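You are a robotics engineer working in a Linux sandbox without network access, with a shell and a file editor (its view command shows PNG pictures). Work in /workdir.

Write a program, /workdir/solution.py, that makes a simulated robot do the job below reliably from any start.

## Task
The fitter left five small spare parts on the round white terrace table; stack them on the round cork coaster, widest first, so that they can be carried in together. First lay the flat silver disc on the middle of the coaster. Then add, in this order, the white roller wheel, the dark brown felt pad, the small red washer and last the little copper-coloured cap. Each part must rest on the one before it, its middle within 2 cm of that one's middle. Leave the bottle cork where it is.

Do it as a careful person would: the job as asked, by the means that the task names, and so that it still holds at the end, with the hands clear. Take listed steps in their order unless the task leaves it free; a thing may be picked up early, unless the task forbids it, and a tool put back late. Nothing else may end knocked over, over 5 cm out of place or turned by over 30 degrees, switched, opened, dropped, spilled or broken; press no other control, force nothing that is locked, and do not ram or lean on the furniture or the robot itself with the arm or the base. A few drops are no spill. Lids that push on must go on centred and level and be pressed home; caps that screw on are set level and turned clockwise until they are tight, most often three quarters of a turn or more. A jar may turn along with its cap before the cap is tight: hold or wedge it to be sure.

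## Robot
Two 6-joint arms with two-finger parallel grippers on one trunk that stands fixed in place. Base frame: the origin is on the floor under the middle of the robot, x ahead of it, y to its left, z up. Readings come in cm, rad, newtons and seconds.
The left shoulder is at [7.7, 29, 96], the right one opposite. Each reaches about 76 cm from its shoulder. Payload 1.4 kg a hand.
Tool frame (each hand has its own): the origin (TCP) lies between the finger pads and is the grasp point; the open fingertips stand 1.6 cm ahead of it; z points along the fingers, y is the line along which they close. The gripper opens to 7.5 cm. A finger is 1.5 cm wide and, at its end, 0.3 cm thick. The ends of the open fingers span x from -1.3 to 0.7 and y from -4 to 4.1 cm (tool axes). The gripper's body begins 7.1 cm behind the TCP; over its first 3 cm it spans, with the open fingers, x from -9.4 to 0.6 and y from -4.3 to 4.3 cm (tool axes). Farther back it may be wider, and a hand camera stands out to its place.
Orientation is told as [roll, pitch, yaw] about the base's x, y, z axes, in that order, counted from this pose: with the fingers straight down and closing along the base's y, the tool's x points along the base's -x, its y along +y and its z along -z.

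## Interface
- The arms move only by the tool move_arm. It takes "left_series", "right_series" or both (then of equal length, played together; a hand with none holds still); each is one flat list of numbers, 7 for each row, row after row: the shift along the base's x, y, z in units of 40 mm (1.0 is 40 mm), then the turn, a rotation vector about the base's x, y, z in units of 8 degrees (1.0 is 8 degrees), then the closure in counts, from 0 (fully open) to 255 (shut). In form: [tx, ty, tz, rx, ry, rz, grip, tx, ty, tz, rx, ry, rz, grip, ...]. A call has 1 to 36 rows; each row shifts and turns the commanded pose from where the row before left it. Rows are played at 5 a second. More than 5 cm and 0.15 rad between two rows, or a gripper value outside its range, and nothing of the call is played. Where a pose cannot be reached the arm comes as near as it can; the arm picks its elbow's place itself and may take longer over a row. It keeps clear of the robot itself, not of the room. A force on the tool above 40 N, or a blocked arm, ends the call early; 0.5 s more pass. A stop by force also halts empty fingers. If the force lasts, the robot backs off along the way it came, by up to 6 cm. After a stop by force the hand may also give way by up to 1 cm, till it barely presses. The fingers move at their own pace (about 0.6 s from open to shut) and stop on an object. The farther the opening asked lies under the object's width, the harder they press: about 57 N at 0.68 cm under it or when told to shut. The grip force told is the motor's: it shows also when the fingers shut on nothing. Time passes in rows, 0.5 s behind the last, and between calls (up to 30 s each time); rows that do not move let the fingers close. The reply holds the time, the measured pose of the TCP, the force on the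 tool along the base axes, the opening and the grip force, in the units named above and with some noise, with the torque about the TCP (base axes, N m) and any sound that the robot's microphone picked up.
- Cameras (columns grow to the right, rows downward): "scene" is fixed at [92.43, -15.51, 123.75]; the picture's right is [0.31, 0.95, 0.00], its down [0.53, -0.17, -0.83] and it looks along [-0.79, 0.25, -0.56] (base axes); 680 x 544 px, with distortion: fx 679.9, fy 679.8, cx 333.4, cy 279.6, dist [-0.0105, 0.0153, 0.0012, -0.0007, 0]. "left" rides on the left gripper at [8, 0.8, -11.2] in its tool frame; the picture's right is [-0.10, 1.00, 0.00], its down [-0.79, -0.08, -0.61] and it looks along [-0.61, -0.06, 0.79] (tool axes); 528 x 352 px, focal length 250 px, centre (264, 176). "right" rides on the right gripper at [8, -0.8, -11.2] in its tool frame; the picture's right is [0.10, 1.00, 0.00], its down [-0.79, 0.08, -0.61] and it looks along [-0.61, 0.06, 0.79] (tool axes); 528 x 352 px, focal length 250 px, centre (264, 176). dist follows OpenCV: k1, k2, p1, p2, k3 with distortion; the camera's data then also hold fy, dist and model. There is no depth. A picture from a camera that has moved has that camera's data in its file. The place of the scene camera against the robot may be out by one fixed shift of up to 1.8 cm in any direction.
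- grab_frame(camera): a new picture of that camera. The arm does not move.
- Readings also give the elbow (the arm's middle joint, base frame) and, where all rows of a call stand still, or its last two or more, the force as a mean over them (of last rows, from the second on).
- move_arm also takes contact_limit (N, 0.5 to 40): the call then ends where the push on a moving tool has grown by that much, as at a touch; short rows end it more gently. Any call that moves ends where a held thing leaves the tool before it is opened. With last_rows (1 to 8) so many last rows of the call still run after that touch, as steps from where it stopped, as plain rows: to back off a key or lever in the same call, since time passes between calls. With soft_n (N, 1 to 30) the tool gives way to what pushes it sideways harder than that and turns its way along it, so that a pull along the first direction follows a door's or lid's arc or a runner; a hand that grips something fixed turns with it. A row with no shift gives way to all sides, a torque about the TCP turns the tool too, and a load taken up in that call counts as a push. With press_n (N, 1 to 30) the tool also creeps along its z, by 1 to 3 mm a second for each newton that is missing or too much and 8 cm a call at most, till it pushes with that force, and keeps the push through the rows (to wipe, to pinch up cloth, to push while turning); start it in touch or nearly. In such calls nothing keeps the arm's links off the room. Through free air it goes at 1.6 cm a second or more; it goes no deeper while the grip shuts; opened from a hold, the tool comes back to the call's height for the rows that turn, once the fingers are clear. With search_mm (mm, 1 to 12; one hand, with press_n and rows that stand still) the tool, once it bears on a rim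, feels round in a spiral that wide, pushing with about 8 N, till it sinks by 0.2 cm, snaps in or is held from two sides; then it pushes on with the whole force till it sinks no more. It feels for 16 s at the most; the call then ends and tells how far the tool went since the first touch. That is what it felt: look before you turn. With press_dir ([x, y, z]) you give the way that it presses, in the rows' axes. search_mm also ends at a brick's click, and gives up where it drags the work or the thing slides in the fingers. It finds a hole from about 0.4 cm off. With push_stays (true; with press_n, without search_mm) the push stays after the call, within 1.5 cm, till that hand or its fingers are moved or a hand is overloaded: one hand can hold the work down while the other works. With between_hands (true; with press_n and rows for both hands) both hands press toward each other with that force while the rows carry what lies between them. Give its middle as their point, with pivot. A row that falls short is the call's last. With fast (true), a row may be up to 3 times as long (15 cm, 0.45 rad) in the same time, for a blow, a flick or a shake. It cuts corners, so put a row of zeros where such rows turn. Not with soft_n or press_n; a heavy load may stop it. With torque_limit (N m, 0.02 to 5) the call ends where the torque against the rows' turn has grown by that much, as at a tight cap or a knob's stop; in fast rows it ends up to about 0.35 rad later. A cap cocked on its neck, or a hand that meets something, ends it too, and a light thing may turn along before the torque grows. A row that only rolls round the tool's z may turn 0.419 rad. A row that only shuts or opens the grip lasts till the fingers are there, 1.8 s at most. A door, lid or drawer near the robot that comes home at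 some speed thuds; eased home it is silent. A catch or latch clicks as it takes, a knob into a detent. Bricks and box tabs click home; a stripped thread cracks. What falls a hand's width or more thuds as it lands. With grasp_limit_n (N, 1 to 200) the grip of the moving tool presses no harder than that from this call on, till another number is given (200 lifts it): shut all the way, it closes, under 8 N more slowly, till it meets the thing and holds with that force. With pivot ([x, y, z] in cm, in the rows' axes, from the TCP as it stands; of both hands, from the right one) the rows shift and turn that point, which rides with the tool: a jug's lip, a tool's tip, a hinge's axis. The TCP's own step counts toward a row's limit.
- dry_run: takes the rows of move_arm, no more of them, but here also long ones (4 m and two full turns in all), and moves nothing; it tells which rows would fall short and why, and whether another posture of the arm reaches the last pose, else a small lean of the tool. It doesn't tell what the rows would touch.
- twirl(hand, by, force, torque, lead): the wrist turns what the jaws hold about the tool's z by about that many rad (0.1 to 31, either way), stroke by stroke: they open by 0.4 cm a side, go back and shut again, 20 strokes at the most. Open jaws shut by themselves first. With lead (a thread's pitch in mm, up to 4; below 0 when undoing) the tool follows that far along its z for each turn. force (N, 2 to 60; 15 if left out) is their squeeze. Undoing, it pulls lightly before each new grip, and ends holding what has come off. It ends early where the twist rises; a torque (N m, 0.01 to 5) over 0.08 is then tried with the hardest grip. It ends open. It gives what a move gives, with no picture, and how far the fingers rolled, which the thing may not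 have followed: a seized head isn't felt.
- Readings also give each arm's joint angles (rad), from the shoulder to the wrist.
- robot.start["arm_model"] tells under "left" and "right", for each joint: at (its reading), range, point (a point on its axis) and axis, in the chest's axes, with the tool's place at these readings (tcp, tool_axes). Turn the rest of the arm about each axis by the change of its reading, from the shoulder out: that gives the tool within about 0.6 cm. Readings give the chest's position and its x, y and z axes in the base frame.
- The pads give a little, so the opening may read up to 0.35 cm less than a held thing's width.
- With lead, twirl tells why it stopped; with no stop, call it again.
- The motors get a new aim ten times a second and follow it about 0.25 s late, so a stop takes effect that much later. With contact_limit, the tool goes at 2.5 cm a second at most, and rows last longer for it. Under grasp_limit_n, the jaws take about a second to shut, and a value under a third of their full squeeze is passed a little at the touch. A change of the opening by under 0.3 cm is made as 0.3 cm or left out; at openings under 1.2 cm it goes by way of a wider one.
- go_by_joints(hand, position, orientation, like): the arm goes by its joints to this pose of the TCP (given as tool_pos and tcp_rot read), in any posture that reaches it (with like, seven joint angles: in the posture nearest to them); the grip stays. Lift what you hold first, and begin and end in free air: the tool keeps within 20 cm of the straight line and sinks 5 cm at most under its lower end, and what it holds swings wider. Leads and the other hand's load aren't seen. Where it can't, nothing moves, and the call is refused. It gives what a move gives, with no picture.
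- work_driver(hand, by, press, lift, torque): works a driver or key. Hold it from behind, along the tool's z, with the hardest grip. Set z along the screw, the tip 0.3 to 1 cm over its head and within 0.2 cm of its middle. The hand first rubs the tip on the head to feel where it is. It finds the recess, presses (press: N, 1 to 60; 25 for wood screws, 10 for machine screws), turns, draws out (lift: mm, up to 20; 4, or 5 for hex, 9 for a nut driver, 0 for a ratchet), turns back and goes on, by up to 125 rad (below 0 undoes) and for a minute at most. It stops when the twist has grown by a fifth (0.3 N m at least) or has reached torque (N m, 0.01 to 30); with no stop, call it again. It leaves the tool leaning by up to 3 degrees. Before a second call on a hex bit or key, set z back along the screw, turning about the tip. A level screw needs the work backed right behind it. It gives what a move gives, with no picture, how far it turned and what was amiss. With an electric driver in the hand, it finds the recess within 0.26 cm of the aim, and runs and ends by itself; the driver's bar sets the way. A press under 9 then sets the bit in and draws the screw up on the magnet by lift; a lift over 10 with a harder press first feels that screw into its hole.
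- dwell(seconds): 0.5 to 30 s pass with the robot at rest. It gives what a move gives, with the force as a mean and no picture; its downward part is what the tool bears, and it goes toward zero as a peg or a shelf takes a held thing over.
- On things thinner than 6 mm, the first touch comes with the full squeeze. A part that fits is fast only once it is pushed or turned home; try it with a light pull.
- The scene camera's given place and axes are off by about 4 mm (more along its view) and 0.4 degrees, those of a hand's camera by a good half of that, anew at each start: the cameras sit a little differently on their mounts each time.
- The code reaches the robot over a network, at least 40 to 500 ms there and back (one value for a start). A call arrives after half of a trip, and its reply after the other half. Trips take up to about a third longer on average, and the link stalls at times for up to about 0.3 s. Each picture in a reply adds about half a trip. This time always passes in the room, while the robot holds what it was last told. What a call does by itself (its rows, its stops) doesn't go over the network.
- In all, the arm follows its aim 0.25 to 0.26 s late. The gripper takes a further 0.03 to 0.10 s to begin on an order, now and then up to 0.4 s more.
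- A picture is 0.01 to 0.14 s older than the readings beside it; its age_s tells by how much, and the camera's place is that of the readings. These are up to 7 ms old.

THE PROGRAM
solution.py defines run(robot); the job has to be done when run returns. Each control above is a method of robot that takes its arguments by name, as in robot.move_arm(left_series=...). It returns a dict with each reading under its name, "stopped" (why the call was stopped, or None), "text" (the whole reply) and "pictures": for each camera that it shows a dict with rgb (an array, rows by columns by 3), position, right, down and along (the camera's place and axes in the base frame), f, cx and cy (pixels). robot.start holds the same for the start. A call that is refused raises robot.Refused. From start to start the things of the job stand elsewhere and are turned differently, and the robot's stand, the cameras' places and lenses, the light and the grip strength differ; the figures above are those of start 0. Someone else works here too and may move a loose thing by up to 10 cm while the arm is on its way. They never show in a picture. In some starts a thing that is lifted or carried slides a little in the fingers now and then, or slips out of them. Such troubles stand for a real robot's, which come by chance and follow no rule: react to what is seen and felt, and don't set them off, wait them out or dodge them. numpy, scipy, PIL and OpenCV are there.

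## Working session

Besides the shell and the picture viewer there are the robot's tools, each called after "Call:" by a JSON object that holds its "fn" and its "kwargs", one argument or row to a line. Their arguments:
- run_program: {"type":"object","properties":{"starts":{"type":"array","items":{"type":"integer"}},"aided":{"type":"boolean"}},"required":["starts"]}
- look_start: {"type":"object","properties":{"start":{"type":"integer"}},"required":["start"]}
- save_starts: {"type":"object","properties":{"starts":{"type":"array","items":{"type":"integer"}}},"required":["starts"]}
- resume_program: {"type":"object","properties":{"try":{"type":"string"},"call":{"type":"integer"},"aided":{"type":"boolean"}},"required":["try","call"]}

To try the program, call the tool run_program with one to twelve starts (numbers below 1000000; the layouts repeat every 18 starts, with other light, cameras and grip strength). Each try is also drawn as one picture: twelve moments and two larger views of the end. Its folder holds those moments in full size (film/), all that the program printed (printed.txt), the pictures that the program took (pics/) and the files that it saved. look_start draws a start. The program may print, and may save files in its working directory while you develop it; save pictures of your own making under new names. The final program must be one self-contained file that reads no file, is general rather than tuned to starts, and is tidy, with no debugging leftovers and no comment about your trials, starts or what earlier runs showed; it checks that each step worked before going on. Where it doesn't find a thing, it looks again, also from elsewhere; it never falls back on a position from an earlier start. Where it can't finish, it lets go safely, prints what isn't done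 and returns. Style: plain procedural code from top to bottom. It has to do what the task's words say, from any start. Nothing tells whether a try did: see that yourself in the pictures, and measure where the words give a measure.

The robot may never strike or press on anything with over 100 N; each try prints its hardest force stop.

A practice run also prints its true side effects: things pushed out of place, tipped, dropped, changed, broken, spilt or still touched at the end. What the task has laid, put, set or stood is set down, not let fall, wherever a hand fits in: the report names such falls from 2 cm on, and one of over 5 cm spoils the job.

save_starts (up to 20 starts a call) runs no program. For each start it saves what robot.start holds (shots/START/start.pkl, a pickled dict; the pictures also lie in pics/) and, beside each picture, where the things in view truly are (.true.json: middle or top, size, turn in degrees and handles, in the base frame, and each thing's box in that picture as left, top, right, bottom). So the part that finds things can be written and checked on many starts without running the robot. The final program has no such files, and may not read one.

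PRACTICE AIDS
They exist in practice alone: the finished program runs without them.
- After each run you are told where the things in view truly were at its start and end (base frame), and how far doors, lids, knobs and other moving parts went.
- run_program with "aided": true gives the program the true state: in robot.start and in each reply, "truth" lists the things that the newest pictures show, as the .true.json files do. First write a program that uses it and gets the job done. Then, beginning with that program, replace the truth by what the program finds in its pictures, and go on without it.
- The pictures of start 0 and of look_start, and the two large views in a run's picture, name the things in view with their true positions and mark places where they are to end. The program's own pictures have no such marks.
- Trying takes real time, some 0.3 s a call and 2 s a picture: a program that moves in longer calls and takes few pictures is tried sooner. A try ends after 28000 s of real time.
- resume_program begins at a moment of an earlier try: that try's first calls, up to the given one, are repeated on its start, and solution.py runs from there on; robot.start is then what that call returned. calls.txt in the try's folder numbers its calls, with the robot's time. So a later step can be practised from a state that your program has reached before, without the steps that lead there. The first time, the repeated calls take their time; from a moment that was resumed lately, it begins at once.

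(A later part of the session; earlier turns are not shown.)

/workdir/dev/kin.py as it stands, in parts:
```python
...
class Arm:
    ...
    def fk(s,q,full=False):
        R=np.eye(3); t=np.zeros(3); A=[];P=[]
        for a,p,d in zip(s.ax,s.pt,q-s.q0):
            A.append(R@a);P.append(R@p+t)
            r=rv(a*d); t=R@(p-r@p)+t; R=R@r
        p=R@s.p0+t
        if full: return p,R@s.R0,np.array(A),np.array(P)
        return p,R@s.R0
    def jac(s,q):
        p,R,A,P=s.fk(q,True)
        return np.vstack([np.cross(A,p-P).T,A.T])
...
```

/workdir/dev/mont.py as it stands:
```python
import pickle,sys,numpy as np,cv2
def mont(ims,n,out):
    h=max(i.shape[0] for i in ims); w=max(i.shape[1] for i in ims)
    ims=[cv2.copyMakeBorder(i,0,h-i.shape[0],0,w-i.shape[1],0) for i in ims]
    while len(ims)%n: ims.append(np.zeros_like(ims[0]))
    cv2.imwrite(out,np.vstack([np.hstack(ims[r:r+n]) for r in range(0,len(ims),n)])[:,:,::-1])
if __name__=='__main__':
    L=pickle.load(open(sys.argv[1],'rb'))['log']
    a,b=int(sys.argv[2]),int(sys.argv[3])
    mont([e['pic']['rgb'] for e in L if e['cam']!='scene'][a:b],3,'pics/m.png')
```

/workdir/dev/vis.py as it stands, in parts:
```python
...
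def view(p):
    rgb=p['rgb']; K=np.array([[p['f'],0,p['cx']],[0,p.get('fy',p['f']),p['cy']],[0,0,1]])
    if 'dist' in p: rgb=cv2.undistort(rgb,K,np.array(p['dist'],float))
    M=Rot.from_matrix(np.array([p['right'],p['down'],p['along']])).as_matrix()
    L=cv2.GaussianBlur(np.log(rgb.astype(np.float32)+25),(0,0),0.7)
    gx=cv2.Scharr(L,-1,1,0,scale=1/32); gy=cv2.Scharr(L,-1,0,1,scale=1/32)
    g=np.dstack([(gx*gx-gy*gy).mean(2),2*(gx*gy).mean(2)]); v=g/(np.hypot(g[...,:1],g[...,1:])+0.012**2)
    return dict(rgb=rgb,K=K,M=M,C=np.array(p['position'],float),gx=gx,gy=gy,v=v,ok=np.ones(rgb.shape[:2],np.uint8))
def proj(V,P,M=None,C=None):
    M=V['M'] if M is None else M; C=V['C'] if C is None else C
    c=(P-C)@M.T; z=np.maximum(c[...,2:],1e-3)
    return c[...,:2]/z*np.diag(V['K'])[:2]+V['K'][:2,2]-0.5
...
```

```bash
cd /workdir; cat > dev/a4.py <<'EOF'
import pickle,numpy as np,sys
np.set_printoptions(precision=1,suppress=True,linewidth=200,formatter={'float':lambda x:'%6.1f'%x})
D=[pickle.load(open(f'runs/004_start{s}/log.pkl','rb'))['fr'] for s in (0,7)]
for i in range(len(D[0])):
    s='%8s '%D[0][i][0]
    for d in D:
        s+=' | lag'+str((d[i][1]-d[i][2])*1000)+' step'+str((d[i][2]-d[max(i-1,0)][2])*1000)
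    print(s)
EOF
python3 dev/a4.py; python3 dev/mont.py runs/004_start0/log.pkl 0 6
```

```text
   small  | lag[   0.5    2.3   11.8   -6.6   -2.1   -3.8] step[   0.0    0.0    0.0    0.0    0.0    0.0] | lag[   4.4    8.5    7.3   -0.2    3.9   -1.8] step[   0.0    0.0    0.0    0.0    0.0    0.0]
   small  | lag[   2.1    6.3   10.3   -2.1   -0.1   -1.7] step[  -0.0   -1.5    4.1   -2.5   -0.0   -0.0] | lag[   3.0   11.4    3.0    3.2    1.9   -0.8] step[   3.0   -0.4    6.8   -1.4    4.0    1.0]
   small  | lag[   1.9    5.3   14.8   -4.5    0.9    0.6] step[   1.7    3.6   -2.0    4.4    1.0   -0.3] | lag[   3.1    8.9   -2.1    1.7    2.0    1.8] step[   1.4    5.0    7.5    3.5    1.9   -0.6]
   small  | lag[   1.8    9.2   10.3    1.0    1.0    3.0] step[   1.6   -1.4    7.0   -3.6    2.0   -0.4] | lag[   2.3    5.7    3.6   -5.8    5.1   -0.5] step[   2.3    5.7   -3.1    9.5   -1.1    4.3]
   small  | lag[   3.0   11.4   -1.5    2.6    3.0    4.7] step[   0.4    0.2   14.4    0.4   -0.1    0.4] | lag[   3.9    9.9   -2.6    5.3    7.0    1.6] step[  -0.1   -1.6    8.7   -9.1    0.0   -0.1]
   small  | lag[   4.2   13.2    1.7    0.7    5.0    6.4] step[   0.3    0.8   -0.7    3.9   -0.0    0.3] | lag[   3.6    6.7    2.1   -1.3    7.1    3.8] step[   1.8    5.7   -2.2    8.6    1.9   -0.2]
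   small  | lag[   5.5   14.4    2.4    2.8    7.1    9.2] step[   0.2    1.3    1.8   -0.1   -0.0   -0.8] | lag[   2.1    8.2    4.4    1.9    4.2    4.8] step[   3.0    1.0    0.2   -1.2    5.0    1.0]
   small  | lag[   2.2    6.8    6.3   -4.6    2.3    7.5] step[   4.7   10.1   -1.4    9.4    6.8    3.7] | lag[   2.7   10.6   -2.5    6.3    5.2    5.9] step[   0.8    0.1    9.4   -2.4    0.9    0.8]
   small  | lag[   3.8    7.6    4.1   -6.3    4.6    3.5] step[  -0.0    1.7    4.7    3.7   -0.3    6.0] | lag[   3.4   10.2    3.5    0.7    7.3    8.1] step[   0.8    2.9   -3.5    7.6   -0.1   -0.2]
   small  | lag[   3.9    9.2   -0.1   -1.7    6.7    4.2] step[   1.3    0.9    6.7   -2.6   -0.1    1.3] | lag[   4.3    9.9    4.0    3.5   10.4    9.5] step[   0.6    2.9    2.0   -0.8   -1.1    0.6]
   small  | lag[   4.4   11.7    1.1    1.5    1.7    7.1] step[   1.1   -0.0    1.4   -1.2    7.0   -0.9] | lag[   3.6    8.1    3.7    2.4    5.9    2.4] step[   2.2    4.2    2.9    3.1    6.5    9.2]
   small  | lag[   5.6    8.1    5.9   -1.8    3.8    8.8] step[   0.3    6.0   -2.3    5.3   -0.1    0.3] | lag[   3.7    9.4    6.0    3.8    7.9    5.0] step[   1.4    1.2    0.2    0.6   -0.0   -0.6]
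   small  | lag[   5.3   11.7    5.2    2.3    5.9    9.0] step[   1.8   -1.1    3.2   -2.1   -0.1    1.8] | lag[   2.4    4.5   11.1   -2.5    4.2    6.1] step[   2.9    7.4   -2.6    8.3    5.7    0.9]
   small  | lag[   2.2   12.3   -1.2    2.9    3.3    8.5] step[   4.5    1.9    8.8    1.5    4.6    2.5] | lag[   2.9    7.9   10.5    0.8    7.2    9.1] step[   1.0   -0.9    3.1   -1.3   -1.0   -1.0]
   small  | lag[   2.6   14.9   -0.0    4.0    5.9    2.3] step[   1.2   -0.0    1.4    0.9   -0.6    8.1] | lag[   2.5    9.3   11.6   -0.2    3.9    2.3] step[   1.8    1.1    1.3    2.9    5.3    8.8]
   small  | lag[   1.0   11.3    5.7   -2.4    1.4    1.3] step[   3.1    6.1   -3.2    8.4    6.5    3.0] | lag[   2.9    9.9    3.2    2.6    3.2    4.2] step[   1.2    1.9   10.9   -0.8    2.7    0.1]
   small  | lag[   1.9   14.1    4.8   -0.3    3.7    1.7] step[   0.6   -0.3    3.4   -0.1   -0.2    1.6] | lag[   2.2    8.3    5.5   -0.0    5.5    6.0] step[   2.2    4.2    0.2    4.6   -0.3    0.2]
   small  | lag[   2.2    9.9    2.5   -4.0    0.2    3.6] step[   1.2    6.7    4.7    5.7    5.4    0.2] | lag[   3.5   10.2   -0.1    5.6    6.6    7.8] step[   0.2    0.6    8.1   -3.6    0.8    0.2]
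   small  | lag[   4.6    8.9   -2.2    0.7    3.5    5.5] step[  -0.9    3.4    7.2   -2.7   -1.3    0.1] | lag[   3.4    9.1    5.9    1.7    9.9    9.2] step[   1.6    3.6   -3.5    5.9   -1.2    0.6]
   small  | lag[   4.5    9.5   -2.3   -2.8    5.9    6.9] step[   1.6    1.9    2.6    5.5   -0.4    0.6] | lag[   4.1   10.4    3.8    3.0    6.9    2.5] step[   0.8    1.1    4.6    0.7    4.9    8.7]
   small  | lag[   3.0    7.4   -3.8    2.7    1.6    4.8] step[   0.0   -0.4   -1.0   -7.5    2.3    0.1] | lag[   2.7    7.3    2.1    3.8    4.8    0.5] step[  -0.0    0.6   -0.8   -2.8    0.1   -0.0]
   small  | lag[   1.7    4.9    6.3   -5.0   -0.6    3.0] step[  -0.2   -0.0  -12.7    5.7    0.3   -0.2] | lag[   1.5    3.4    1.9   -5.0    3.0   -1.1] step[  -0.3    1.4   -2.3    6.8   -0.2   -0.4]
   small  | lag[   0.3    1.0    6.6   -8.3   -2.7    1.2] step[  -0.2    1.5   -2.8    1.3    0.0   -0.2] | lag[   1.7    1.2    9.0   -3.7    3.0    2.6] step[  -1.7   -0.3   -9.6   -3.3   -2.0   -5.7]
   small  | lag[   1.2   -2.0    5.0   -7.6   -0.8   -0.4] step[  -2.4    0.4   -0.9   -2.6   -3.9   -0.4] | lag[  -0.2   -2.8    6.5   -4.3    0.2   -1.9] step[   0.5    1.5    0.0   -1.4    0.8    2.5]
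   small  | lag[  -1.5   -2.6    1.4   -1.5   -4.0   -3.7] step[   1.3   -1.9    1.1   -8.2    1.2    1.3] | lag[   0.2   -4.1    6.3   -6.7    0.1   -4.0] step[  -1.9   -1.2   -2.3    0.4   -1.9    0.1]
   small  | lag[  -2.6   -5.9    2.6   -6.2   -4.0   -5.3] step[  -0.4    0.8   -3.7    2.8   -2.0   -0.4] | lag[  -1.2   -6.4    3.8    0.2   -2.5   -1.9] step[  -0.2   -0.2    0.0   -9.0    0.7   -4.1]
   small  | lag[  -1.0   -6.8   -3.0    2.3   -4.4   -6.2] step[  -3.1   -1.6    3.1  -10.6   -1.6   -1.1] | lag[  -0.8  -10.7    5.5   -6.1   -2.5   -4.0] step[  -1.9    1.8   -4.2    4.3   -2.1    0.1]
   small  | lag[  -3.4   -8.6   -0.2   -0.5   -6.9   -4.2] step[   1.0   -0.7   -5.3    0.9    0.5   -4.0] | lag[  -0.3  -11.1    2.2    1.6   -3.8   -6.0] step[  -2.0   -2.1    0.8   -9.7   -0.7    0.0]
   small  | lag[  -3.8   -9.1   -5.1    6.8   -9.1   -6.1] step[  -1.1   -2.0    2.4   -9.4    0.3   -0.1] | lag[  -1.7  -14.1    6.2   -0.2   -4.4   -1.0] step[  -0.1    0.5   -6.5   -0.2   -1.3   -7.0]
   small  | lag[  -3.6  -13.2   -5.0    0.1   -4.1   -6.4] step[  -1.7    1.6   -2.6    4.7   -7.0   -1.7] | lag[  -2.8  -16.7   10.6   -1.9   -6.6   -2.6] step[  -0.4    0.1   -6.8   -0.3    0.2   -0.4]
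   small  | lag[  -5.2  -15.1    0.1   -1.1   -6.4   -8.4] step[   0.0   -0.6   -7.6   -0.8    0.2    0.0] | lag[  -4.7  -16.5    4.0    1.5   -8.7   -5.0] step[   0.4   -2.7    4.1   -5.4    0.1    0.4]
   small  | lag[  -3.4  -17.4   -1.1   -4.6   -8.5   -9.2] step[  -3.2   -0.2   -1.3    1.5    0.1   -1.2] | lag[  -4.1  -18.7    6.5   -7.9  -10.7   -6.8] step[  -2.2   -0.3   -5.0    7.3   -0.0   -0.2]
   small  | lag[  -4.6  -17.2   -0.1   -5.5   -4.1   -1.8] step[  -0.3   -2.8   -3.5   -1.1   -6.3   -9.3] | lag[  -3.6  -21.3    5.7   -3.4   -5.8   -8.9] step[  -2.0    0.1   -1.7   -6.5   -6.8    0.0]
   small  | lag[  -4.8   -8.0  -10.0    7.3   -6.5   -2.6] step[  -1.2  -11.6    7.4  -14.8    0.3   -1.2] | lag[  -2.7  -13.4   -2.9    1.5   -8.4   -2.5] step[  -2.4  -10.4    6.1   -6.9    0.6   -8.4]
   small  | lag[  -5.1  -11.9   -9.7    2.9   -8.4   -5.4] step[  -1.3    1.4   -2.8    2.4   -0.0    0.7] | lag[  -4.8  -15.1   -3.6   -1.1  -10.4   -5.1] step[   0.6   -0.8   -1.9    0.6    0.0    0.6]
   small  | lag[  -3.0  -15.0    0.0   -2.6   -3.7   -3.8] step[  -3.6    0.6  -12.2    3.5   -6.8   -3.5] | lag[  -3.2  -17.2   -4.5   -2.0   -5.5   -5.9] step[  -3.1   -0.4   -1.6   -1.1   -6.9   -1.1]
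   small  | lag[  -5.2  -17.0   10.7   -4.3   -5.8   -6.5] step[   0.7   -0.5  -13.2   -0.3    0.2    0.7] | lag[  -2.6  -12.8   -5.5    2.6   -5.7   -7.8] step[  -2.1   -6.9   -1.5   -6.6   -1.8   -0.1]
   small  | lag[  -4.1  -17.6    7.1   -5.1   -7.9   -7.9] step[  -2.6   -1.9    1.1   -1.2    0.0   -0.6] | lag[  -4.9  -14.6    3.5   -2.5   -8.9   -3.7] step[   0.9   -0.6  -11.5    3.1    1.2   -6.1]
   small  | lag[  -3.0  -18.4    7.7   -3.9   -3.0   -7.3] step[  -2.6   -1.7   -3.1   -3.2   -6.9   -2.6] | lag[  -4.3  -16.2   -0.1   -5.2   -9.9   -6.6] step[  -2.1   -1.0    1.2    0.8   -1.0    0.9]
   small  | lag[  -3.0  -22.0   12.9  -13.3   -5.0   -7.8] step[  -1.5    1.2   -7.6    7.5   -0.0   -1.5] | lag[  -3.1  -18.9   -2.0   -6.6   -4.9   -7.9] step[  -2.7    0.2   -0.7   -0.6   -7.0   -0.7]
 10 slow  | lag[   1.3   -5.7    1.4   -0.3   -0.8    0.5] step[   5.7   -6.4   21.5   -3.0    5.9    1.7] | lag[   1.6   -9.8    6.3   -1.0    1.1    1.8] step[   5.4    0.9    1.7    4.4    3.9    0.4]
 10 slow  | lag[   2.1    5.8   -8.1    9.6    1.5    4.3] step[   9.2   -1.5   19.6    0.1    7.6    6.2] | lag[   4.1    0.6    4.1    2.7    6.4    9.3] step[   7.4   -0.4   12.2    6.3    4.8    2.4]
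 10 slow  | lag[   3.0    8.1    4.8    0.2    5.2    9.2] step[   9.1    7.8   -2.9   19.4    6.3    5.1] | lag[   3.0    8.1    4.4    2.5    3.3    7.3] step[  11.1    2.5    9.7   10.2   13.1   12.1]
 10 slow  | lag[   3.2   12.4   -0.9    5.6    2.9    5.5] step[   9.7    5.6   15.7    4.5   12.3   13.7] | lag[   3.5   11.7    3.9    3.8    4.4   10.8] step[   9.5    6.4   10.4    8.7    8.9    6.5]
 10 slow  | lag[   4.2   16.1   -9.4   11.6    0.9    6.6] step[   9.0    6.3   18.5    4.1   12.0    8.9] | lag[   3.6    7.8    7.1    2.8    4.6   10.0] step[   9.9   13.9    6.9   11.0    9.8   10.8]
 10 slow  | lag[   3.8   12.8    0.6    7.0    2.3    8.4] step[  10.4   13.3   -0.0   14.6    8.6    8.2] | lag[   4.4    7.7    6.4    1.2    5.1    5.1] step[   9.1   10.2   10.6   11.6    9.5   14.8]
 10 slow  | lag[   3.1   11.7    4.0    8.1    0.5    7.0] step[  10.7   11.1    6.6    8.9   11.7   11.4] | lag[   3.2    4.6   12.3   -1.8    4.3    6.3] step[  11.2   13.1    4.2   13.0   10.8    8.9]
 10 slow  | lag[  -0.7   -0.7    3.3   -7.5   -4.7   -1.8] step[  -6.2    2.4   -9.3    5.6   -4.7   -1.2] | lag[  -0.8   -4.7    2.6   -5.6   -2.5   -1.8] step[  -6.0   -0.8   -0.4   -6.2   -3.2   -1.9]
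 10 slow  | lag[  -1.6  -10.7    5.4   -7.1   -3.5   -1.9] step[  -9.1    0.1  -12.0  -10.4  -11.2   -9.9] | lag[  -1.1  -13.8    4.0   -1.9   -5.0   -5.4] step[  -9.7   -0.9  -11.4  -13.7   -7.5   -6.5]
 10 slow  | lag[  -3.8  -19.4    3.9   -6.2   -6.3   -6.3] step[  -7.8   -1.4   -8.5  -10.8   -7.2   -5.6] | lag[  -1.5  -20.0    0.5   -4.8   -4.1    1.0] step[  -9.6   -3.8   -6.5   -7.1  -11.0  -16.4]
 10 slow  | lag[  -4.6  -17.0   -3.1   -4.7   -5.4   -7.2] step[  -9.2  -12.3   -3.0  -11.6  -10.9   -9.1] | lag[  -3.3  -18.4    4.2   -3.6   -6.9   -4.0] step[  -8.2  -11.6  -13.7  -11.3   -7.1   -5.0]
 10 slow  | lag[  -2.5  -13.9   -8.8    0.5   -6.1   -9.3] step[ -12.1  -13.1   -4.3  -15.2   -9.3   -8.0] | lag[  -2.6  -17.8    0.1    0.6   -6.7   -2.4] step[ -10.7  -10.6   -5.9  -14.2  -10.3  -11.6]
 10 slow  | lag[  -3.0  -18.6   -2.8   -4.4   -8.4   -5.8] step[  -9.5   -5.4  -16.0   -5.1   -7.7  -13.5] | lag[  -3.3  -21.9   -1.0   -4.8   -8.3   -8.1] step[  -9.3   -5.9   -8.8   -4.5   -8.4   -4.3]
 10 slow  | lag[  -4.8  -18.5    7.4   -9.4   -9.0   -7.6] step[  -8.2  -10.1  -20.2   -4.9   -9.4   -8.2] | lag[  -3.6  -19.8    4.2   -4.9   -7.0   -6.4] step[  -9.7  -12.1  -15.3   -9.9  -11.3  -11.7]
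 10 fast  | lag[   2.0   -8.0   -6.9    2.3   -1.8    1.2] step[   3.2   -0.5   24.2   -1.7    2.8    1.2] | lag[   2.1  -10.7   15.4   -4.2    1.1    4.3] step[   4.3    0.9   -1.2    9.3    1.9   -0.7]
 10 fast  | lag[   2.9    1.9   -4.9   12.2   -0.4    3.1] step[   9.1    0.1    8.1    0.1    8.7    8.1] | lag[   3.0    1.0    3.6   -0.2    4.5    7.2] step[   9.1   -1.7   21.8    6.0    6.6    7.0]
 10 fast  | lag[   2.1   11.4   -6.4    5.8    2.7    2.4] step[  10.8    0.6   11.5   16.4    6.9   10.7] | lag[   3.1    4.8    4.3    1.9    5.2   10.3] step[   9.9    6.2    9.3    7.9    9.3    6.9]
 10 fast  | lag[   2.3   12.8   -4.6    1.9    1.4    2.6] step[   9.9    8.6    8.2   13.9   11.3    9.8] | lag[   4.2   10.0    0.8    1.5    8.0    6.5] step[   8.9    4.8   13.5   10.4    7.2   13.8]
 10 fast  | lag[   2.4   12.1   -1.8    5.0    3.3    4.8] step[   9.9   10.6    7.1    6.9    8.2    7.7] | lag[   2.1    9.0    7.7    0.8    6.0    6.5] step[  12.1   11.0    3.2   10.7   12.0   10.0]
 10 fast  | lag[   1.3    9.6    9.1   -1.5    5.1    3.9] step[  11.1   12.5   -0.9   16.5    8.2   10.9] | lag[   2.8    7.3    1.2    6.1    6.8    7.5] step[   9.2   11.8   16.5    4.7    9.2    9.0]
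 10 fast  | lag[   2.0   13.3   -3.7    2.4    7.0    3.1] step[   9.3    6.4   22.8    6.1    8.1   10.9] | lag[   1.9   10.7    2.9    3.6    3.7    8.9] step[  10.9    6.6    8.3   12.5   13.1    8.6]
 10 fast  | lag[  -3.3    2.9  -12.3    0.6   -3.2   -3.3] step[  -4.8    0.4   -1.4   -8.2    0.2   -3.6] | lag[  -2.3    1.1   -1.3   -1.3   -3.3    0.6] step[  -5.8   -0.4   -5.8   -5.2   -3.0   -1.7]
 10 fast  | lag[  -4.8   -7.3   -2.2   -3.4   -7.8   -7.1] step[  -8.5    0.3  -20.1   -5.9   -5.5   -6.2] | lag[  -2.4   -8.5   -3.6   -1.6   -7.3   -2.8] step[  -9.9   -0.4   -7.7   -9.7   -6.0   -6.7]
 10 fast  | lag[  -4.0  -14.9   11.6   -9.5   -7.7   -6.5] step[ -10.8   -2.5  -23.8   -3.9  -10.1  -10.6] | lag[  -4.6  -14.3   -9.9   -1.5   -8.2   -5.0] step[  -7.9   -4.2   -3.7  -10.1   -9.1   -7.7]
 10 fast  | lag[  -3.1  -22.4    6.3   -8.6   -4.5   -5.7] step[ -10.9   -2.5   -4.7  -10.9  -13.1  -10.8] | lag[  -2.9  -10.9  -13.3    6.4   -6.8   -5.6] step[ -11.6  -13.5   -6.6  -17.9  -11.4   -9.4]
 10 fast  | lag[  -5.2  -17.4   -2.8   -4.1   -9.0  -10.0] step[  -7.8  -15.0   -0.9  -14.5   -5.5   -5.7] | lag[  -4.9  -12.9  -16.6    5.1  -10.9  -11.6] step[  -8.0   -7.9   -6.7   -8.7   -5.9   -4.0]
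 10 fast  | lag[  -4.0  -19.9   -2.7   -5.1   -5.3   -6.8] step[ -11.2   -7.5  -10.2   -9.0  -13.7  -13.2] | lag[  -4.0  -13.1  -13.3    5.6   -8.5   -3.7] step[ -10.9   -9.9  -13.3  -10.6  -12.3  -17.9]
 10 fast  | lag[  -4.3  -24.3    2.8   -8.1   -8.9   -9.1] step[  -9.7   -5.7  -15.5   -7.1   -6.4   -7.7] | lag[  -4.5  -15.5  -12.4   -3.7  -10.9   -7.3] step[  -9.5   -7.5  -10.9   -0.7   -7.6   -6.5]
 45 slow  | lag[   5.4   18.2    3.6    3.1    3.4    7.7] step[  35.3    2.6   44.2   33.8   32.7   28.1] | lag[   2.4    0.2   15.0   -5.2    7.0    7.8] step[  38.1   29.3   17.7   46.5   27.1   29.9]
 45 slow  | lag[  -3.6  -15.6    6.7   -3.6   -7.0   -6.4] step[ -36.0  -11.2  -48.1  -38.3  -34.5  -30.9] | lag[  -2.0  -17.4   -8.0   -2.1   -2.9   -6.8] step[ -40.6  -27.3  -22.1  -48.1  -35.1  -30.4]
 45 slow  | lag[   1.2   11.5    1.5    4.6    0.1    3.5] step[  40.2   17.9   50.2   36.7   37.9   35.1] | lag[   3.1   11.2    7.1    3.9    8.5    8.4] step[  39.9   16.4   30.0   39.1   33.6   29.8]
 45 slow  | lag[  -4.2  -12.4   -6.5   -0.6   -9.0   -7.0] step[ -39.7  -21.1  -37.0  -39.8  -35.9  -34.5] | lag[  -4.8  -20.1   -6.6   -4.8   -6.9   -9.6] step[ -37.1  -13.7  -31.3  -36.3  -29.7  -26.9]
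 45 slow  | lag[   3.0   16.4  -12.8    8.1    0.2    5.4] step[  37.8   16.1   51.3   36.3   35.9   32.6] | lag[   4.7   12.3    1.6    3.3    9.6    9.1] step[  35.5   12.6   36.8   36.9   28.5   26.3]
 45 slow  | lag[  -3.9  -12.6  -12.9    5.0   -5.0   -4.7] step[ -38.1  -16.0  -45.0  -41.9  -39.9  -34.9] | lag[  -4.2  -18.0    3.1   -6.6   -7.0   -4.0] step[ -36.1  -14.7  -46.5  -35.1  -28.4  -31.9]
```

View /workdir/pics/m.png

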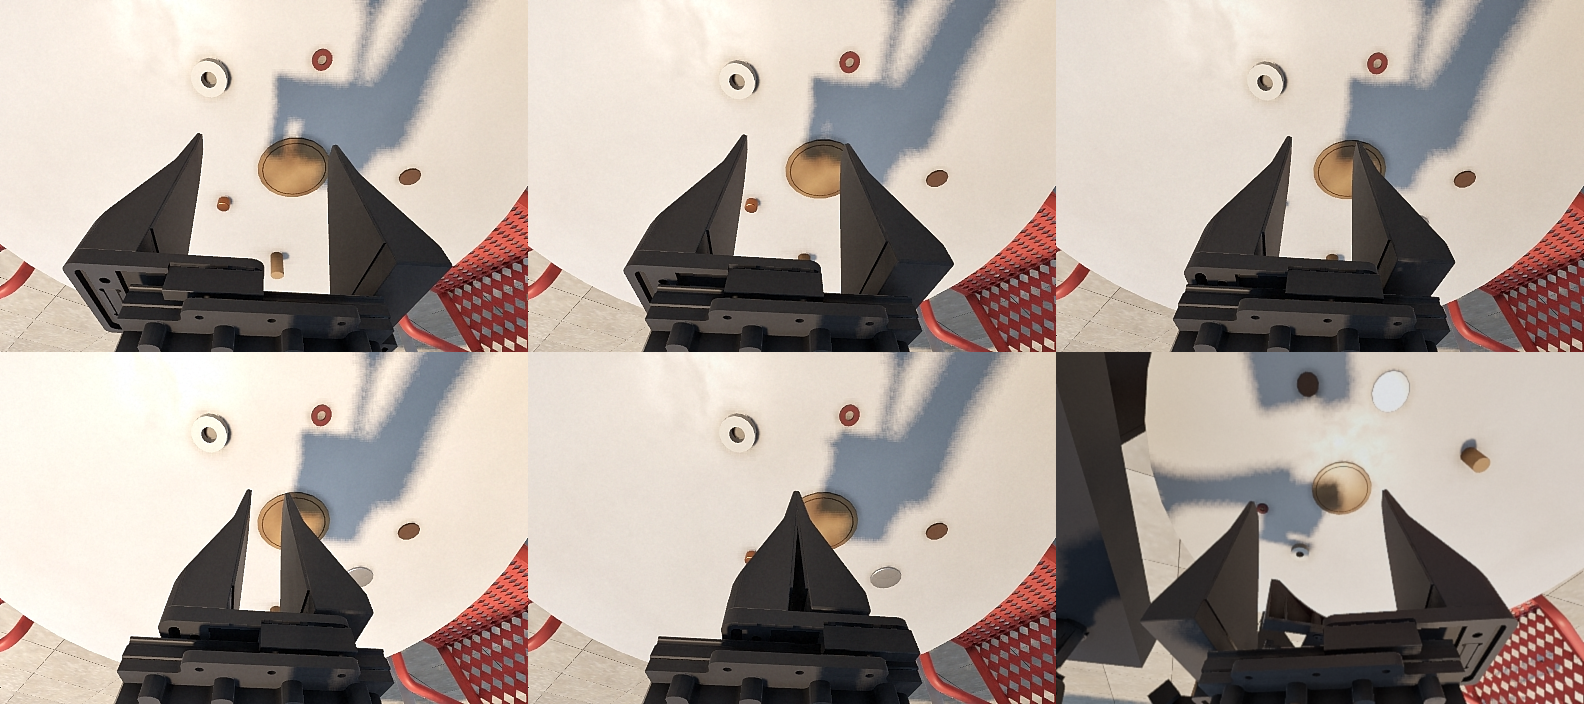

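```bash
cd /workdir; cat > dev/a4.py <<'EOF'
import pickle,numpy as np,sys
sys.path.insert(0,'dev')
from kin import *
np.set_printoptions(precision=1,suppress=True,linewidth=200,formatter={'float':lambda x:'%5.1f'%x})
R=[pickle.load(open(f'runs/004_start{s}/log.pkl','rb')) for s in (0,7)]
Q=[]
for r in R:
    A=Arm(r['start'],'right'); qq=[]
    for e in r['fr']:
        q=e[3]; p,_=A.fk(q); Jm=A.jac(q)[:3]
        qq.append(q+Jm.T@np.linalg.solve(Jm@Jm.T+np.eye(3)*100,np.array(e[5])-p))
    Q.append(qq)
for i in range(len(Q[0])):
    s='%8s'%R[0]['fr'][i][0]
    for r,q in zip(R,Q):
        d=r['fr']; s+='|lag'+str((d[i][1]-q[i])*1000)+'dmm'+str((np.array(d[i][5])-d[max(i-1,0)][5])*10)
    print(s)
EOF
python3 dev/a4.py | sed -n '1,22p;30,80p'
```

```text
   small|lag[  0.8   2.5  11.4  -6.3  -1.1  -3.1]dmm[  0.0   0.0   0.0]|lag[  4.3  10.5   3.7   2.9   3.8  -1.0]dmm[  0.0   0.0   0.0]
   small|lag[  2.4   5.3  12.0  -3.5   0.9  -1.1]dmm[ -0.3  -0.2  -0.3]|lag[  2.8  12.6   1.0   4.8   1.8   1.0]dmm[ -1.7  -0.2  -1.3]
   small|lag[  1.9   5.4  14.6  -4.3   0.9   0.9]dmm[ -1.1   0.0  -0.9]|lag[  3.6   9.5  -3.0   2.6   3.1   1.0]dmm[ -3.3  -1.6  -3.5]
   small|lag[  1.8   8.2  11.9  -0.5   0.8   3.0]dmm[ -1.0  -0.2  -1.0]|lag[  2.2   6.9   1.7  -4.1   4.7  -0.9]dmm[ -2.5   0.1  -1.3]
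   small|lag[  2.9  10.3   0.3   1.0   2.9   4.9]dmm[ -3.8  -2.0  -3.0]|lag[  3.8   9.7  -2.4   5.1   6.6   1.1]dmm[ -0.1  -0.1  -1.5]
   small|lag[  3.8  12.6   2.6  -0.1   4.4   7.1]dmm[ -0.8  -0.3   0.0]|lag[  3.4   5.0   5.0  -3.8   6.6   3.1]dmm[ -2.1  -0.7  -1.5]
   small|lag[  5.2  14.2   2.6   2.8   6.4   9.1]dmm[ -0.6  -0.3  -0.9]|lag[  1.9   7.4   5.8   0.6   3.6   4.1]dmm[ -0.2   0.5  -0.5]
   small|lag[  2.2   7.3   5.4  -3.7   2.0   6.9]dmm[ -3.3  -0.7  -3.4]|lag[  2.9  10.0  -1.5   5.6   5.8   6.1]dmm[ -2.0  -0.9  -2.0]
   small|lag[  3.7   8.4   2.7  -5.1   4.0   1.9]dmm[ -2.3  -1.0  -1.4]|lag[  3.7  11.2   1.9   2.1   8.0   8.0]dmm[ -1.2  -0.3  -0.1]
   small|lag[  3.6   8.9   0.4  -2.3   5.8   3.9]dmm[ -1.6  -0.2  -1.8]|lag[  4.0   9.8   4.1   3.4   9.7  10.1]dmm[ -0.9   0.0  -1.6]
   small|lag[  4.6  10.4   3.2  -0.5   2.2   6.1]dmm[  0.3  -0.7  -0.3]|lag[  3.5   7.0   5.5   0.8   5.7   3.1]dmm[ -2.0  -0.9  -2.1]
   small|lag[  5.8   9.6   3.3   0.6   4.3   8.1]dmm[ -1.3  -0.6  -1.7]|lag[  3.7   8.4   7.7   2.5   7.9   5.0]dmm[ -0.6   0.3  -0.5]
   small|lag[  5.4  11.7   5.2   2.3   6.7  10.0]dmm[ -0.7   0.6  -0.3]|lag[  2.7   6.8   7.3   0.8   5.1   7.0]dmm[ -2.1  -0.9  -2.0]
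   small|lag[  2.5  11.4   0.3   1.7   3.9   8.9]dmm[ -3.4  -0.6  -2.3]|lag[  2.8   8.9   8.9   2.2   6.8   9.0]dmm[ -0.7   0.2  -0.3]
   small|lag[  2.5  13.3   2.5   1.8   5.7   2.0]dmm[ -1.0   0.5  -0.2]|lag[  2.5   9.1  12.1  -0.6   3.7   2.1]dmm[ -1.2  -0.4  -0.5]
   small|lag[  1.4  11.8   4.8  -1.5   2.5   1.0]dmm[ -1.8  -0.7  -1.3]|lag[  3.1  10.0   3.0   2.7   3.7   4.1]dmm[ -2.9  -1.7  -2.8]
   small|lag[  2.3  14.7   3.7   0.7   4.8   3.0]dmm[ -1.0  -0.2  -0.5]|lag[  2.3   9.6   3.2   1.9   5.8   6.0]dmm[ -2.0  -0.1  -1.4]
   small|lag[  2.8   9.7   2.9  -4.3   1.2   2.9]dmm[ -3.0  -2.3  -3.1]|lag[  3.9   9.3   1.5   4.4   7.8   8.1]dmm[ -1.4  -0.9  -1.9]
   small|lag[  4.5   8.6  -1.6   0.1   3.1   4.9]dmm[ -1.7  -1.2  -2.8]|lag[  3.3  10.9   3.0   4.1   9.8  10.0]dmm[ -1.2   0.3  -0.4]
   small|lag[  4.2  10.2  -3.4  -1.9   5.0   6.9]dmm[ -2.4  -0.6  -0.8]|lag[  3.8   9.4   5.4   1.7   6.4   3.2]dmm[ -1.4  -1.0  -1.2]
   small|lag[  3.1   6.4  -2.3   1.3   1.8   4.9]dmm[  2.0   0.8  -0.2]|lag[  2.7   6.7   3.1   3.0   5.0   1.0]dmm[  0.7   0.4  -0.3]
   small|lag[  1.8   3.7   8.3  -6.6  -0.3   3.0]dmm[  2.2   1.2   2.6]|lag[  1.1   4.1   0.6  -3.9   2.3  -0.8]dmm[ -0.9  -0.7   0.3]
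   small|lag[ -3.6 -13.1  -5.2   0.4  -4.1  -6.1]dmm[ -0.7   0.0   0.1]|lag[ -2.7 -14.4   6.7   1.5  -6.4  -2.9]dmm[  1.9   0.9   1.2]
   small|lag[ -4.9 -15.1   0.0  -1.1  -6.2 -10.1]dmm[  2.2   1.3   1.6]|lag[ -4.6 -16.7   4.2   1.3  -8.2  -4.9]dmm[  0.3   0.4   0.0]
   small|lag[ -3.6 -16.4  -2.9  -3.0  -8.5  -8.0]dmm[  0.8  -1.2   0.4]|lag[ -3.9 -18.8   6.6  -7.9 -10.3  -6.9]dmm[  0.3  -0.9   1.5]
   small|lag[ -4.8 -16.6  -1.2  -4.6  -4.8  -2.1]dmm[  1.2   1.3   1.7]|lag[ -4.0 -20.4   4.2  -2.1  -7.1  -9.0]dmm[  1.6   1.3  -0.1]
   small|lag[ -4.9  -9.4  -7.7   5.2  -7.0  -4.1]dmm[  2.9   1.0   2.5]|lag[ -2.1 -11.4  -6.2   4.3  -7.2  -4.0]dmm[  1.9  -0.6   2.7]
   small|lag[ -4.9 -12.7  -8.5   2.0  -7.5  -3.9]dmm[  0.3  -0.4   0.1]|lag[ -4.5 -13.5  -6.3   1.3  -9.7  -5.8]dmm[  0.3   0.5   0.7]
   small|lag[ -3.2 -15.5   0.7  -3.0  -4.2  -4.0]dmm[  2.6   0.9   2.3]|lag[ -3.4 -16.0  -6.5  -0.3  -6.1  -6.0]dmm[  0.8   0.2   0.4]
   small|lag[ -5.3 -16.9  10.5  -4.1  -6.0  -6.1]dmm[  3.3   2.3   2.8]|lag[ -2.7 -11.8  -7.0   3.9  -6.2  -8.0]dmm[  2.9   1.0   2.8]
   small|lag[ -4.4 -19.0   9.5  -7.0  -8.2  -6.0]dmm[  0.8  -0.9   0.5]|lag[ -4.6 -14.1   2.8  -1.9  -8.0  -3.0]dmm[  2.4   1.3   2.7]
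   small|lag[ -3.0 -17.7   6.5  -2.8  -3.1  -8.1]dmm[  1.7   0.9   1.2]|lag[ -4.6 -17.0   1.4  -6.6 -10.2  -5.0]dmm[  0.0  -0.8   0.2]
   small|lag[ -3.2 -21.4  11.8 -12.3  -5.6  -8.9]dmm[  0.6  -0.5   1.4]|lag[ -3.1 -19.2  -1.4  -7.1  -4.8  -7.0]dmm[  0.3   0.1   0.0]
 10 slow|lag[  1.7  -4.7  -0.3   1.2   0.2   0.9]dmm[ -4.8  -1.0  -1.8]|lag[  1.2 -10.4   7.3  -1.9   0.7   3.1]dmm[ -2.3   0.6  -0.5]
 10 slow|lag[  1.6   5.8  -8.2   9.8   0.8   6.0]dmm[ -6.3  -0.3  -3.2]|lag[  4.5  -0.3   5.6   1.3   7.6  10.1]dmm[ -5.6  -0.4  -1.9]
 10 slow|lag[  2.5   8.6   3.9   0.9   3.9   8.9]dmm[ -5.7   0.1  -1.5]|lag[  3.2   8.1   4.3   2.5   3.7   7.1]dmm[ -6.4  -0.3  -2.3]
 10 slow|lag[  3.5  12.6  -1.1   6.1   3.5   5.0]dmm[ -6.9  -1.2  -4.8]|lag[  3.1  11.4   4.4   3.4   3.7  12.1]dmm[ -6.6  -0.8  -3.9]
 10 slow|lag[  4.1  15.0  -7.6  10.0   0.6   6.0]dmm[ -7.4  -2.2  -5.4]|lag[  3.7   7.1   8.4   1.5   4.5   8.1]dmm[ -7.2  -1.1  -5.9]
 10 slow|lag[  4.0  13.2   0.0   7.5   2.7   8.0]dmm[ -6.2  -0.3  -4.0]|lag[  3.8   7.4   6.7   1.0   3.8   6.1]dmm[ -7.7  -1.7  -4.8]
 10 slow|lag[  3.6  11.0   5.3   7.0   1.4   5.1]dmm[ -6.3  -0.8  -4.5]|lag[  3.6   4.8  11.8  -1.5   5.5   7.1]dmm[ -6.9  -0.9  -4.5]
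 10 slow|lag[ -0.7  -1.1   4.1  -8.1  -4.5  -1.0]dmm[  1.9  -0.8   1.0]|lag[ -1.0  -3.9   1.4  -4.5  -2.8  -1.0]dmm[  2.4  -0.7  -0.2]
 10 slow|lag[ -1.7  -9.9   4.0  -5.8  -4.0  -2.1]dmm[  6.2   1.4   1.0]|lag[ -0.9 -13.5   3.6  -1.5  -4.3  -3.9]dmm[  7.2   1.2   1.0]
 10 slow|lag[ -4.1 -20.6   5.8  -7.9  -7.3  -7.0]dmm[  5.6   1.0   1.1]|lag[ -1.4 -21.0   2.3  -6.5  -3.5   2.1]dmm[  5.0  -0.1   2.0]
 10 slow|lag[ -4.4 -17.9  -1.7  -5.8  -5.2  -8.0]dmm[  5.9   0.9   4.5]|lag[ -2.7 -17.7   3.0  -2.6  -6.0  -5.0]dmm[  8.5   2.5   6.1]
 10 slow|lag[ -2.6 -14.4  -8.1   0.1  -6.5 -10.0]dmm[  7.8   0.3   5.0]|lag[ -3.1 -17.8   0.2   0.4  -8.2  -3.0]dmm[  7.4   0.7   4.4]
 10 slow|lag[ -2.6 -19.6  -1.0  -6.0  -7.5  -6.0]dmm[  7.5   0.6   4.9]|lag[ -3.7 -22.1  -0.8  -5.1  -9.0  -7.0]dmm[  5.3   0.0   3.8]
 10 slow|lag[ -4.6 -19.9  10.0 -11.8  -9.1  -9.1]dmm[  8.5   2.3   7.9]|lag[ -3.7 -20.0   4.4  -5.0  -7.4  -6.9]dmm[  8.8   1.9   7.5]
 10 fast|lag[  2.1  -9.4  -4.5   0.3  -2.0  -0.1]dmm[ -6.2  -2.5  -4.7]|lag[  2.2  -8.9  12.3  -1.5   1.0   3.0]dmm[ -2.5   0.3   0.3]
 10 fast|lag[  3.4   1.4  -4.1  11.4   0.9   2.9]dmm[ -3.5   1.2  -1.6]|lag[  2.9  -0.4   5.9  -2.3   4.2   7.9]dmm[ -8.1  -1.2  -3.3]
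 10 fast|lag[  1.8  10.4  -4.8   4.3   1.8   2.0]dmm[ -8.3  -0.5  -1.5]|lag[  3.2   6.5   1.5   4.4   5.7  11.1]dmm[ -6.2  -0.3  -3.8]
 10 fast|lag[  2.4  13.3  -5.5   2.6   1.9   2.9]dmm[ -7.3  -1.4  -4.0]|lag[  3.9  10.6  -0.1   2.3   7.2   6.9]dmm[ -7.7  -1.1  -3.7]
 10 fast|lag[  2.3  10.8   0.5   2.9   3.0   4.9]dmm[ -6.1  -0.3  -4.9]|lag[  2.5  10.1   6.0   2.2   6.9   6.0]dmm[ -6.1   0.2  -4.1]
 10 fast|lag[  1.6  10.5   7.7  -0.3   5.8   3.9]dmm[ -6.5   0.1  -3.4]|lag[  3.3   8.8  -1.3   8.4   8.0   8.0]dmm[ -8.0  -2.1  -6.9]
 10 fast|lag[  1.8  12.5  -2.5   1.4   6.8   4.0]dmm[ -9.3  -2.8  -5.5]|lag[  1.9  10.7   2.7   3.8   3.7   9.1]dmm[ -6.7  -1.4  -2.7]
 10 fast|lag[ -3.1   2.8 -12.2   0.5  -3.3  -5.0]dmm[  3.0  -0.5  -0.6]|lag[ -2.1  -0.8   1.8  -4.1  -2.8   0.9]dmm[  3.5   0.1   0.6]
 10 fast|lag[ -5.1  -6.4  -3.8  -2.0  -8.9  -8.1]dmm[  7.7   1.8   2.6]|lag[ -2.6  -8.5  -3.5  -1.6  -7.4  -1.9]dmm[  5.6  -0.2   0.6]
 10 fast|lag[ -3.8 -16.0  13.3 -11.0  -7.4  -7.0]dmm[  8.8   1.9   4.6]|lag[ -4.8 -13.7 -10.9  -0.8  -8.9  -5.0]dmm[  4.5   0.5   1.4]
 10 fast|lag[ -2.7 -22.9   7.2  -9.6  -3.8  -6.9]dmm[  5.1  -0.1   1.0]|lag[ -2.8 -11.2 -12.8   5.9  -6.7  -6.8]dmm[  8.7   1.6   5.1]
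 10 fast|lag[ -5.3 -17.1  -3.2  -3.8  -9.2 -10.0]dmm[  6.4   0.9   5.2]|lag[ -5.1 -14.2 -14.5   3.2 -11.2 -10.9]dmm[  5.8   0.6   3.8]
 10 fast|lag[ -3.7 -20.9  -1.0  -6.5  -4.4  -7.0]dmm[  6.9   0.6   4.4]|lag[ -3.4 -14.4 -10.9   3.5  -7.1  -4.0]dmm[  8.5   1.2   5.9]
 10 fast|lag[ -4.4 -24.6   3.4  -8.6  -9.2  -9.1]dmm[  7.8   0.6   5.0]|lag[ -3.9 -14.8 -13.6  -2.6  -9.3  -6.9]dmm[  5.4  -0.4   5.2]
 45 slow|lag[  5.1  17.7   4.4   2.6   2.6   7.0]dmm[-23.8  -1.9  -7.4]|lag[  2.5   0.8  14.3  -4.7   7.0   7.0]dmm[-24.1   0.4 -12.3]
 45 slow|lag[ -3.7 -14.8   5.3  -2.2  -7.4  -7.0]dmm[ 26.8   3.5  11.6]|lag[ -2.1 -16.7  -9.2  -1.1  -3.2  -6.9]dmm[ 25.2   0.5  12.3]
 45 slow|lag[  1.0  13.1  -1.2   7.0  -0.3   3.0]dmm[-28.6  -3.0 -14.7]|lag[  3.2  10.8   7.7   3.3   8.7   8.1]dmm[-24.0   0.2 -10.0]
 45 slow|lag[ -4.3 -11.6  -7.9   0.6  -9.2  -7.0]dmm[ 26.3   1.6  13.2]|lag[ -4.9 -20.2  -6.5  -4.9  -6.9  -9.0]dmm[ 23.1   0.1   9.3]
 45 slow|lag[  3.4  16.2 -12.6   7.9   1.5   7.0]dmm[-28.2  -3.8 -14.0]|lag[  4.9  12.7   1.0   3.8   9.8   8.0]dmm[-24.2  -1.4  -9.8]
 45 slow|lag[ -4.0 -12.3 -13.4   5.4  -5.3  -5.0]dmm[ 27.5   3.9  12.4]|lag[ -4.2 -16.6   0.6  -4.4  -7.2  -5.0]dmm[ 26.8   2.3  12.7]
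```

```bash
cd /workdir; cat > dev/a5.py <<'EOF'
import pickle,sys; sys.path.insert(0,'dev')
from vis import *
import kin
from mont import mont
ims=[]
for i,h in [(1,'right'),(2,'right'),(15,'right'),(17,'right'),(17,'left'),(0,'left'),(4,'right'),(10,'right')]:
    s=pickle.load(open(f'shots/{i}/start.pkl','rb')); V=view(s['pictures']['scene'])
    u=proj(V,np.array(s[h+'_tool_pos'])+[0,0,1.5]).astype(int)
    im=cv2.copyMakeBorder(V['rgb'],100,100,100,100,0)[u[1]+35:u[1]+165,u[0]+30:u[0]+170]
    im=(255*(im/255.)**.6).astype(np.uint8)
    ims.append(cv2.resize(im,None,fx=3.5,fy=3.5,interpolation=cv2.INTER_CUBIC))
mont(ims,4,'pics/m.png')
L=pickle.load(open('runs/004_start0/log.pkl','rb'))['log']
ims=[cv2.resize((255*(L[k]['pic']['rgb'][120:220,180:360]/255.)**.6).astype(np.uint8),None,fx=5,fy=5,interpolation=cv2.INTER_CUBIC) for k in (0,2,3,4)]
mont(ims,2,'pics/ma.png')
EOF
python3 dev/a5.py
```

```text
(no output)
```

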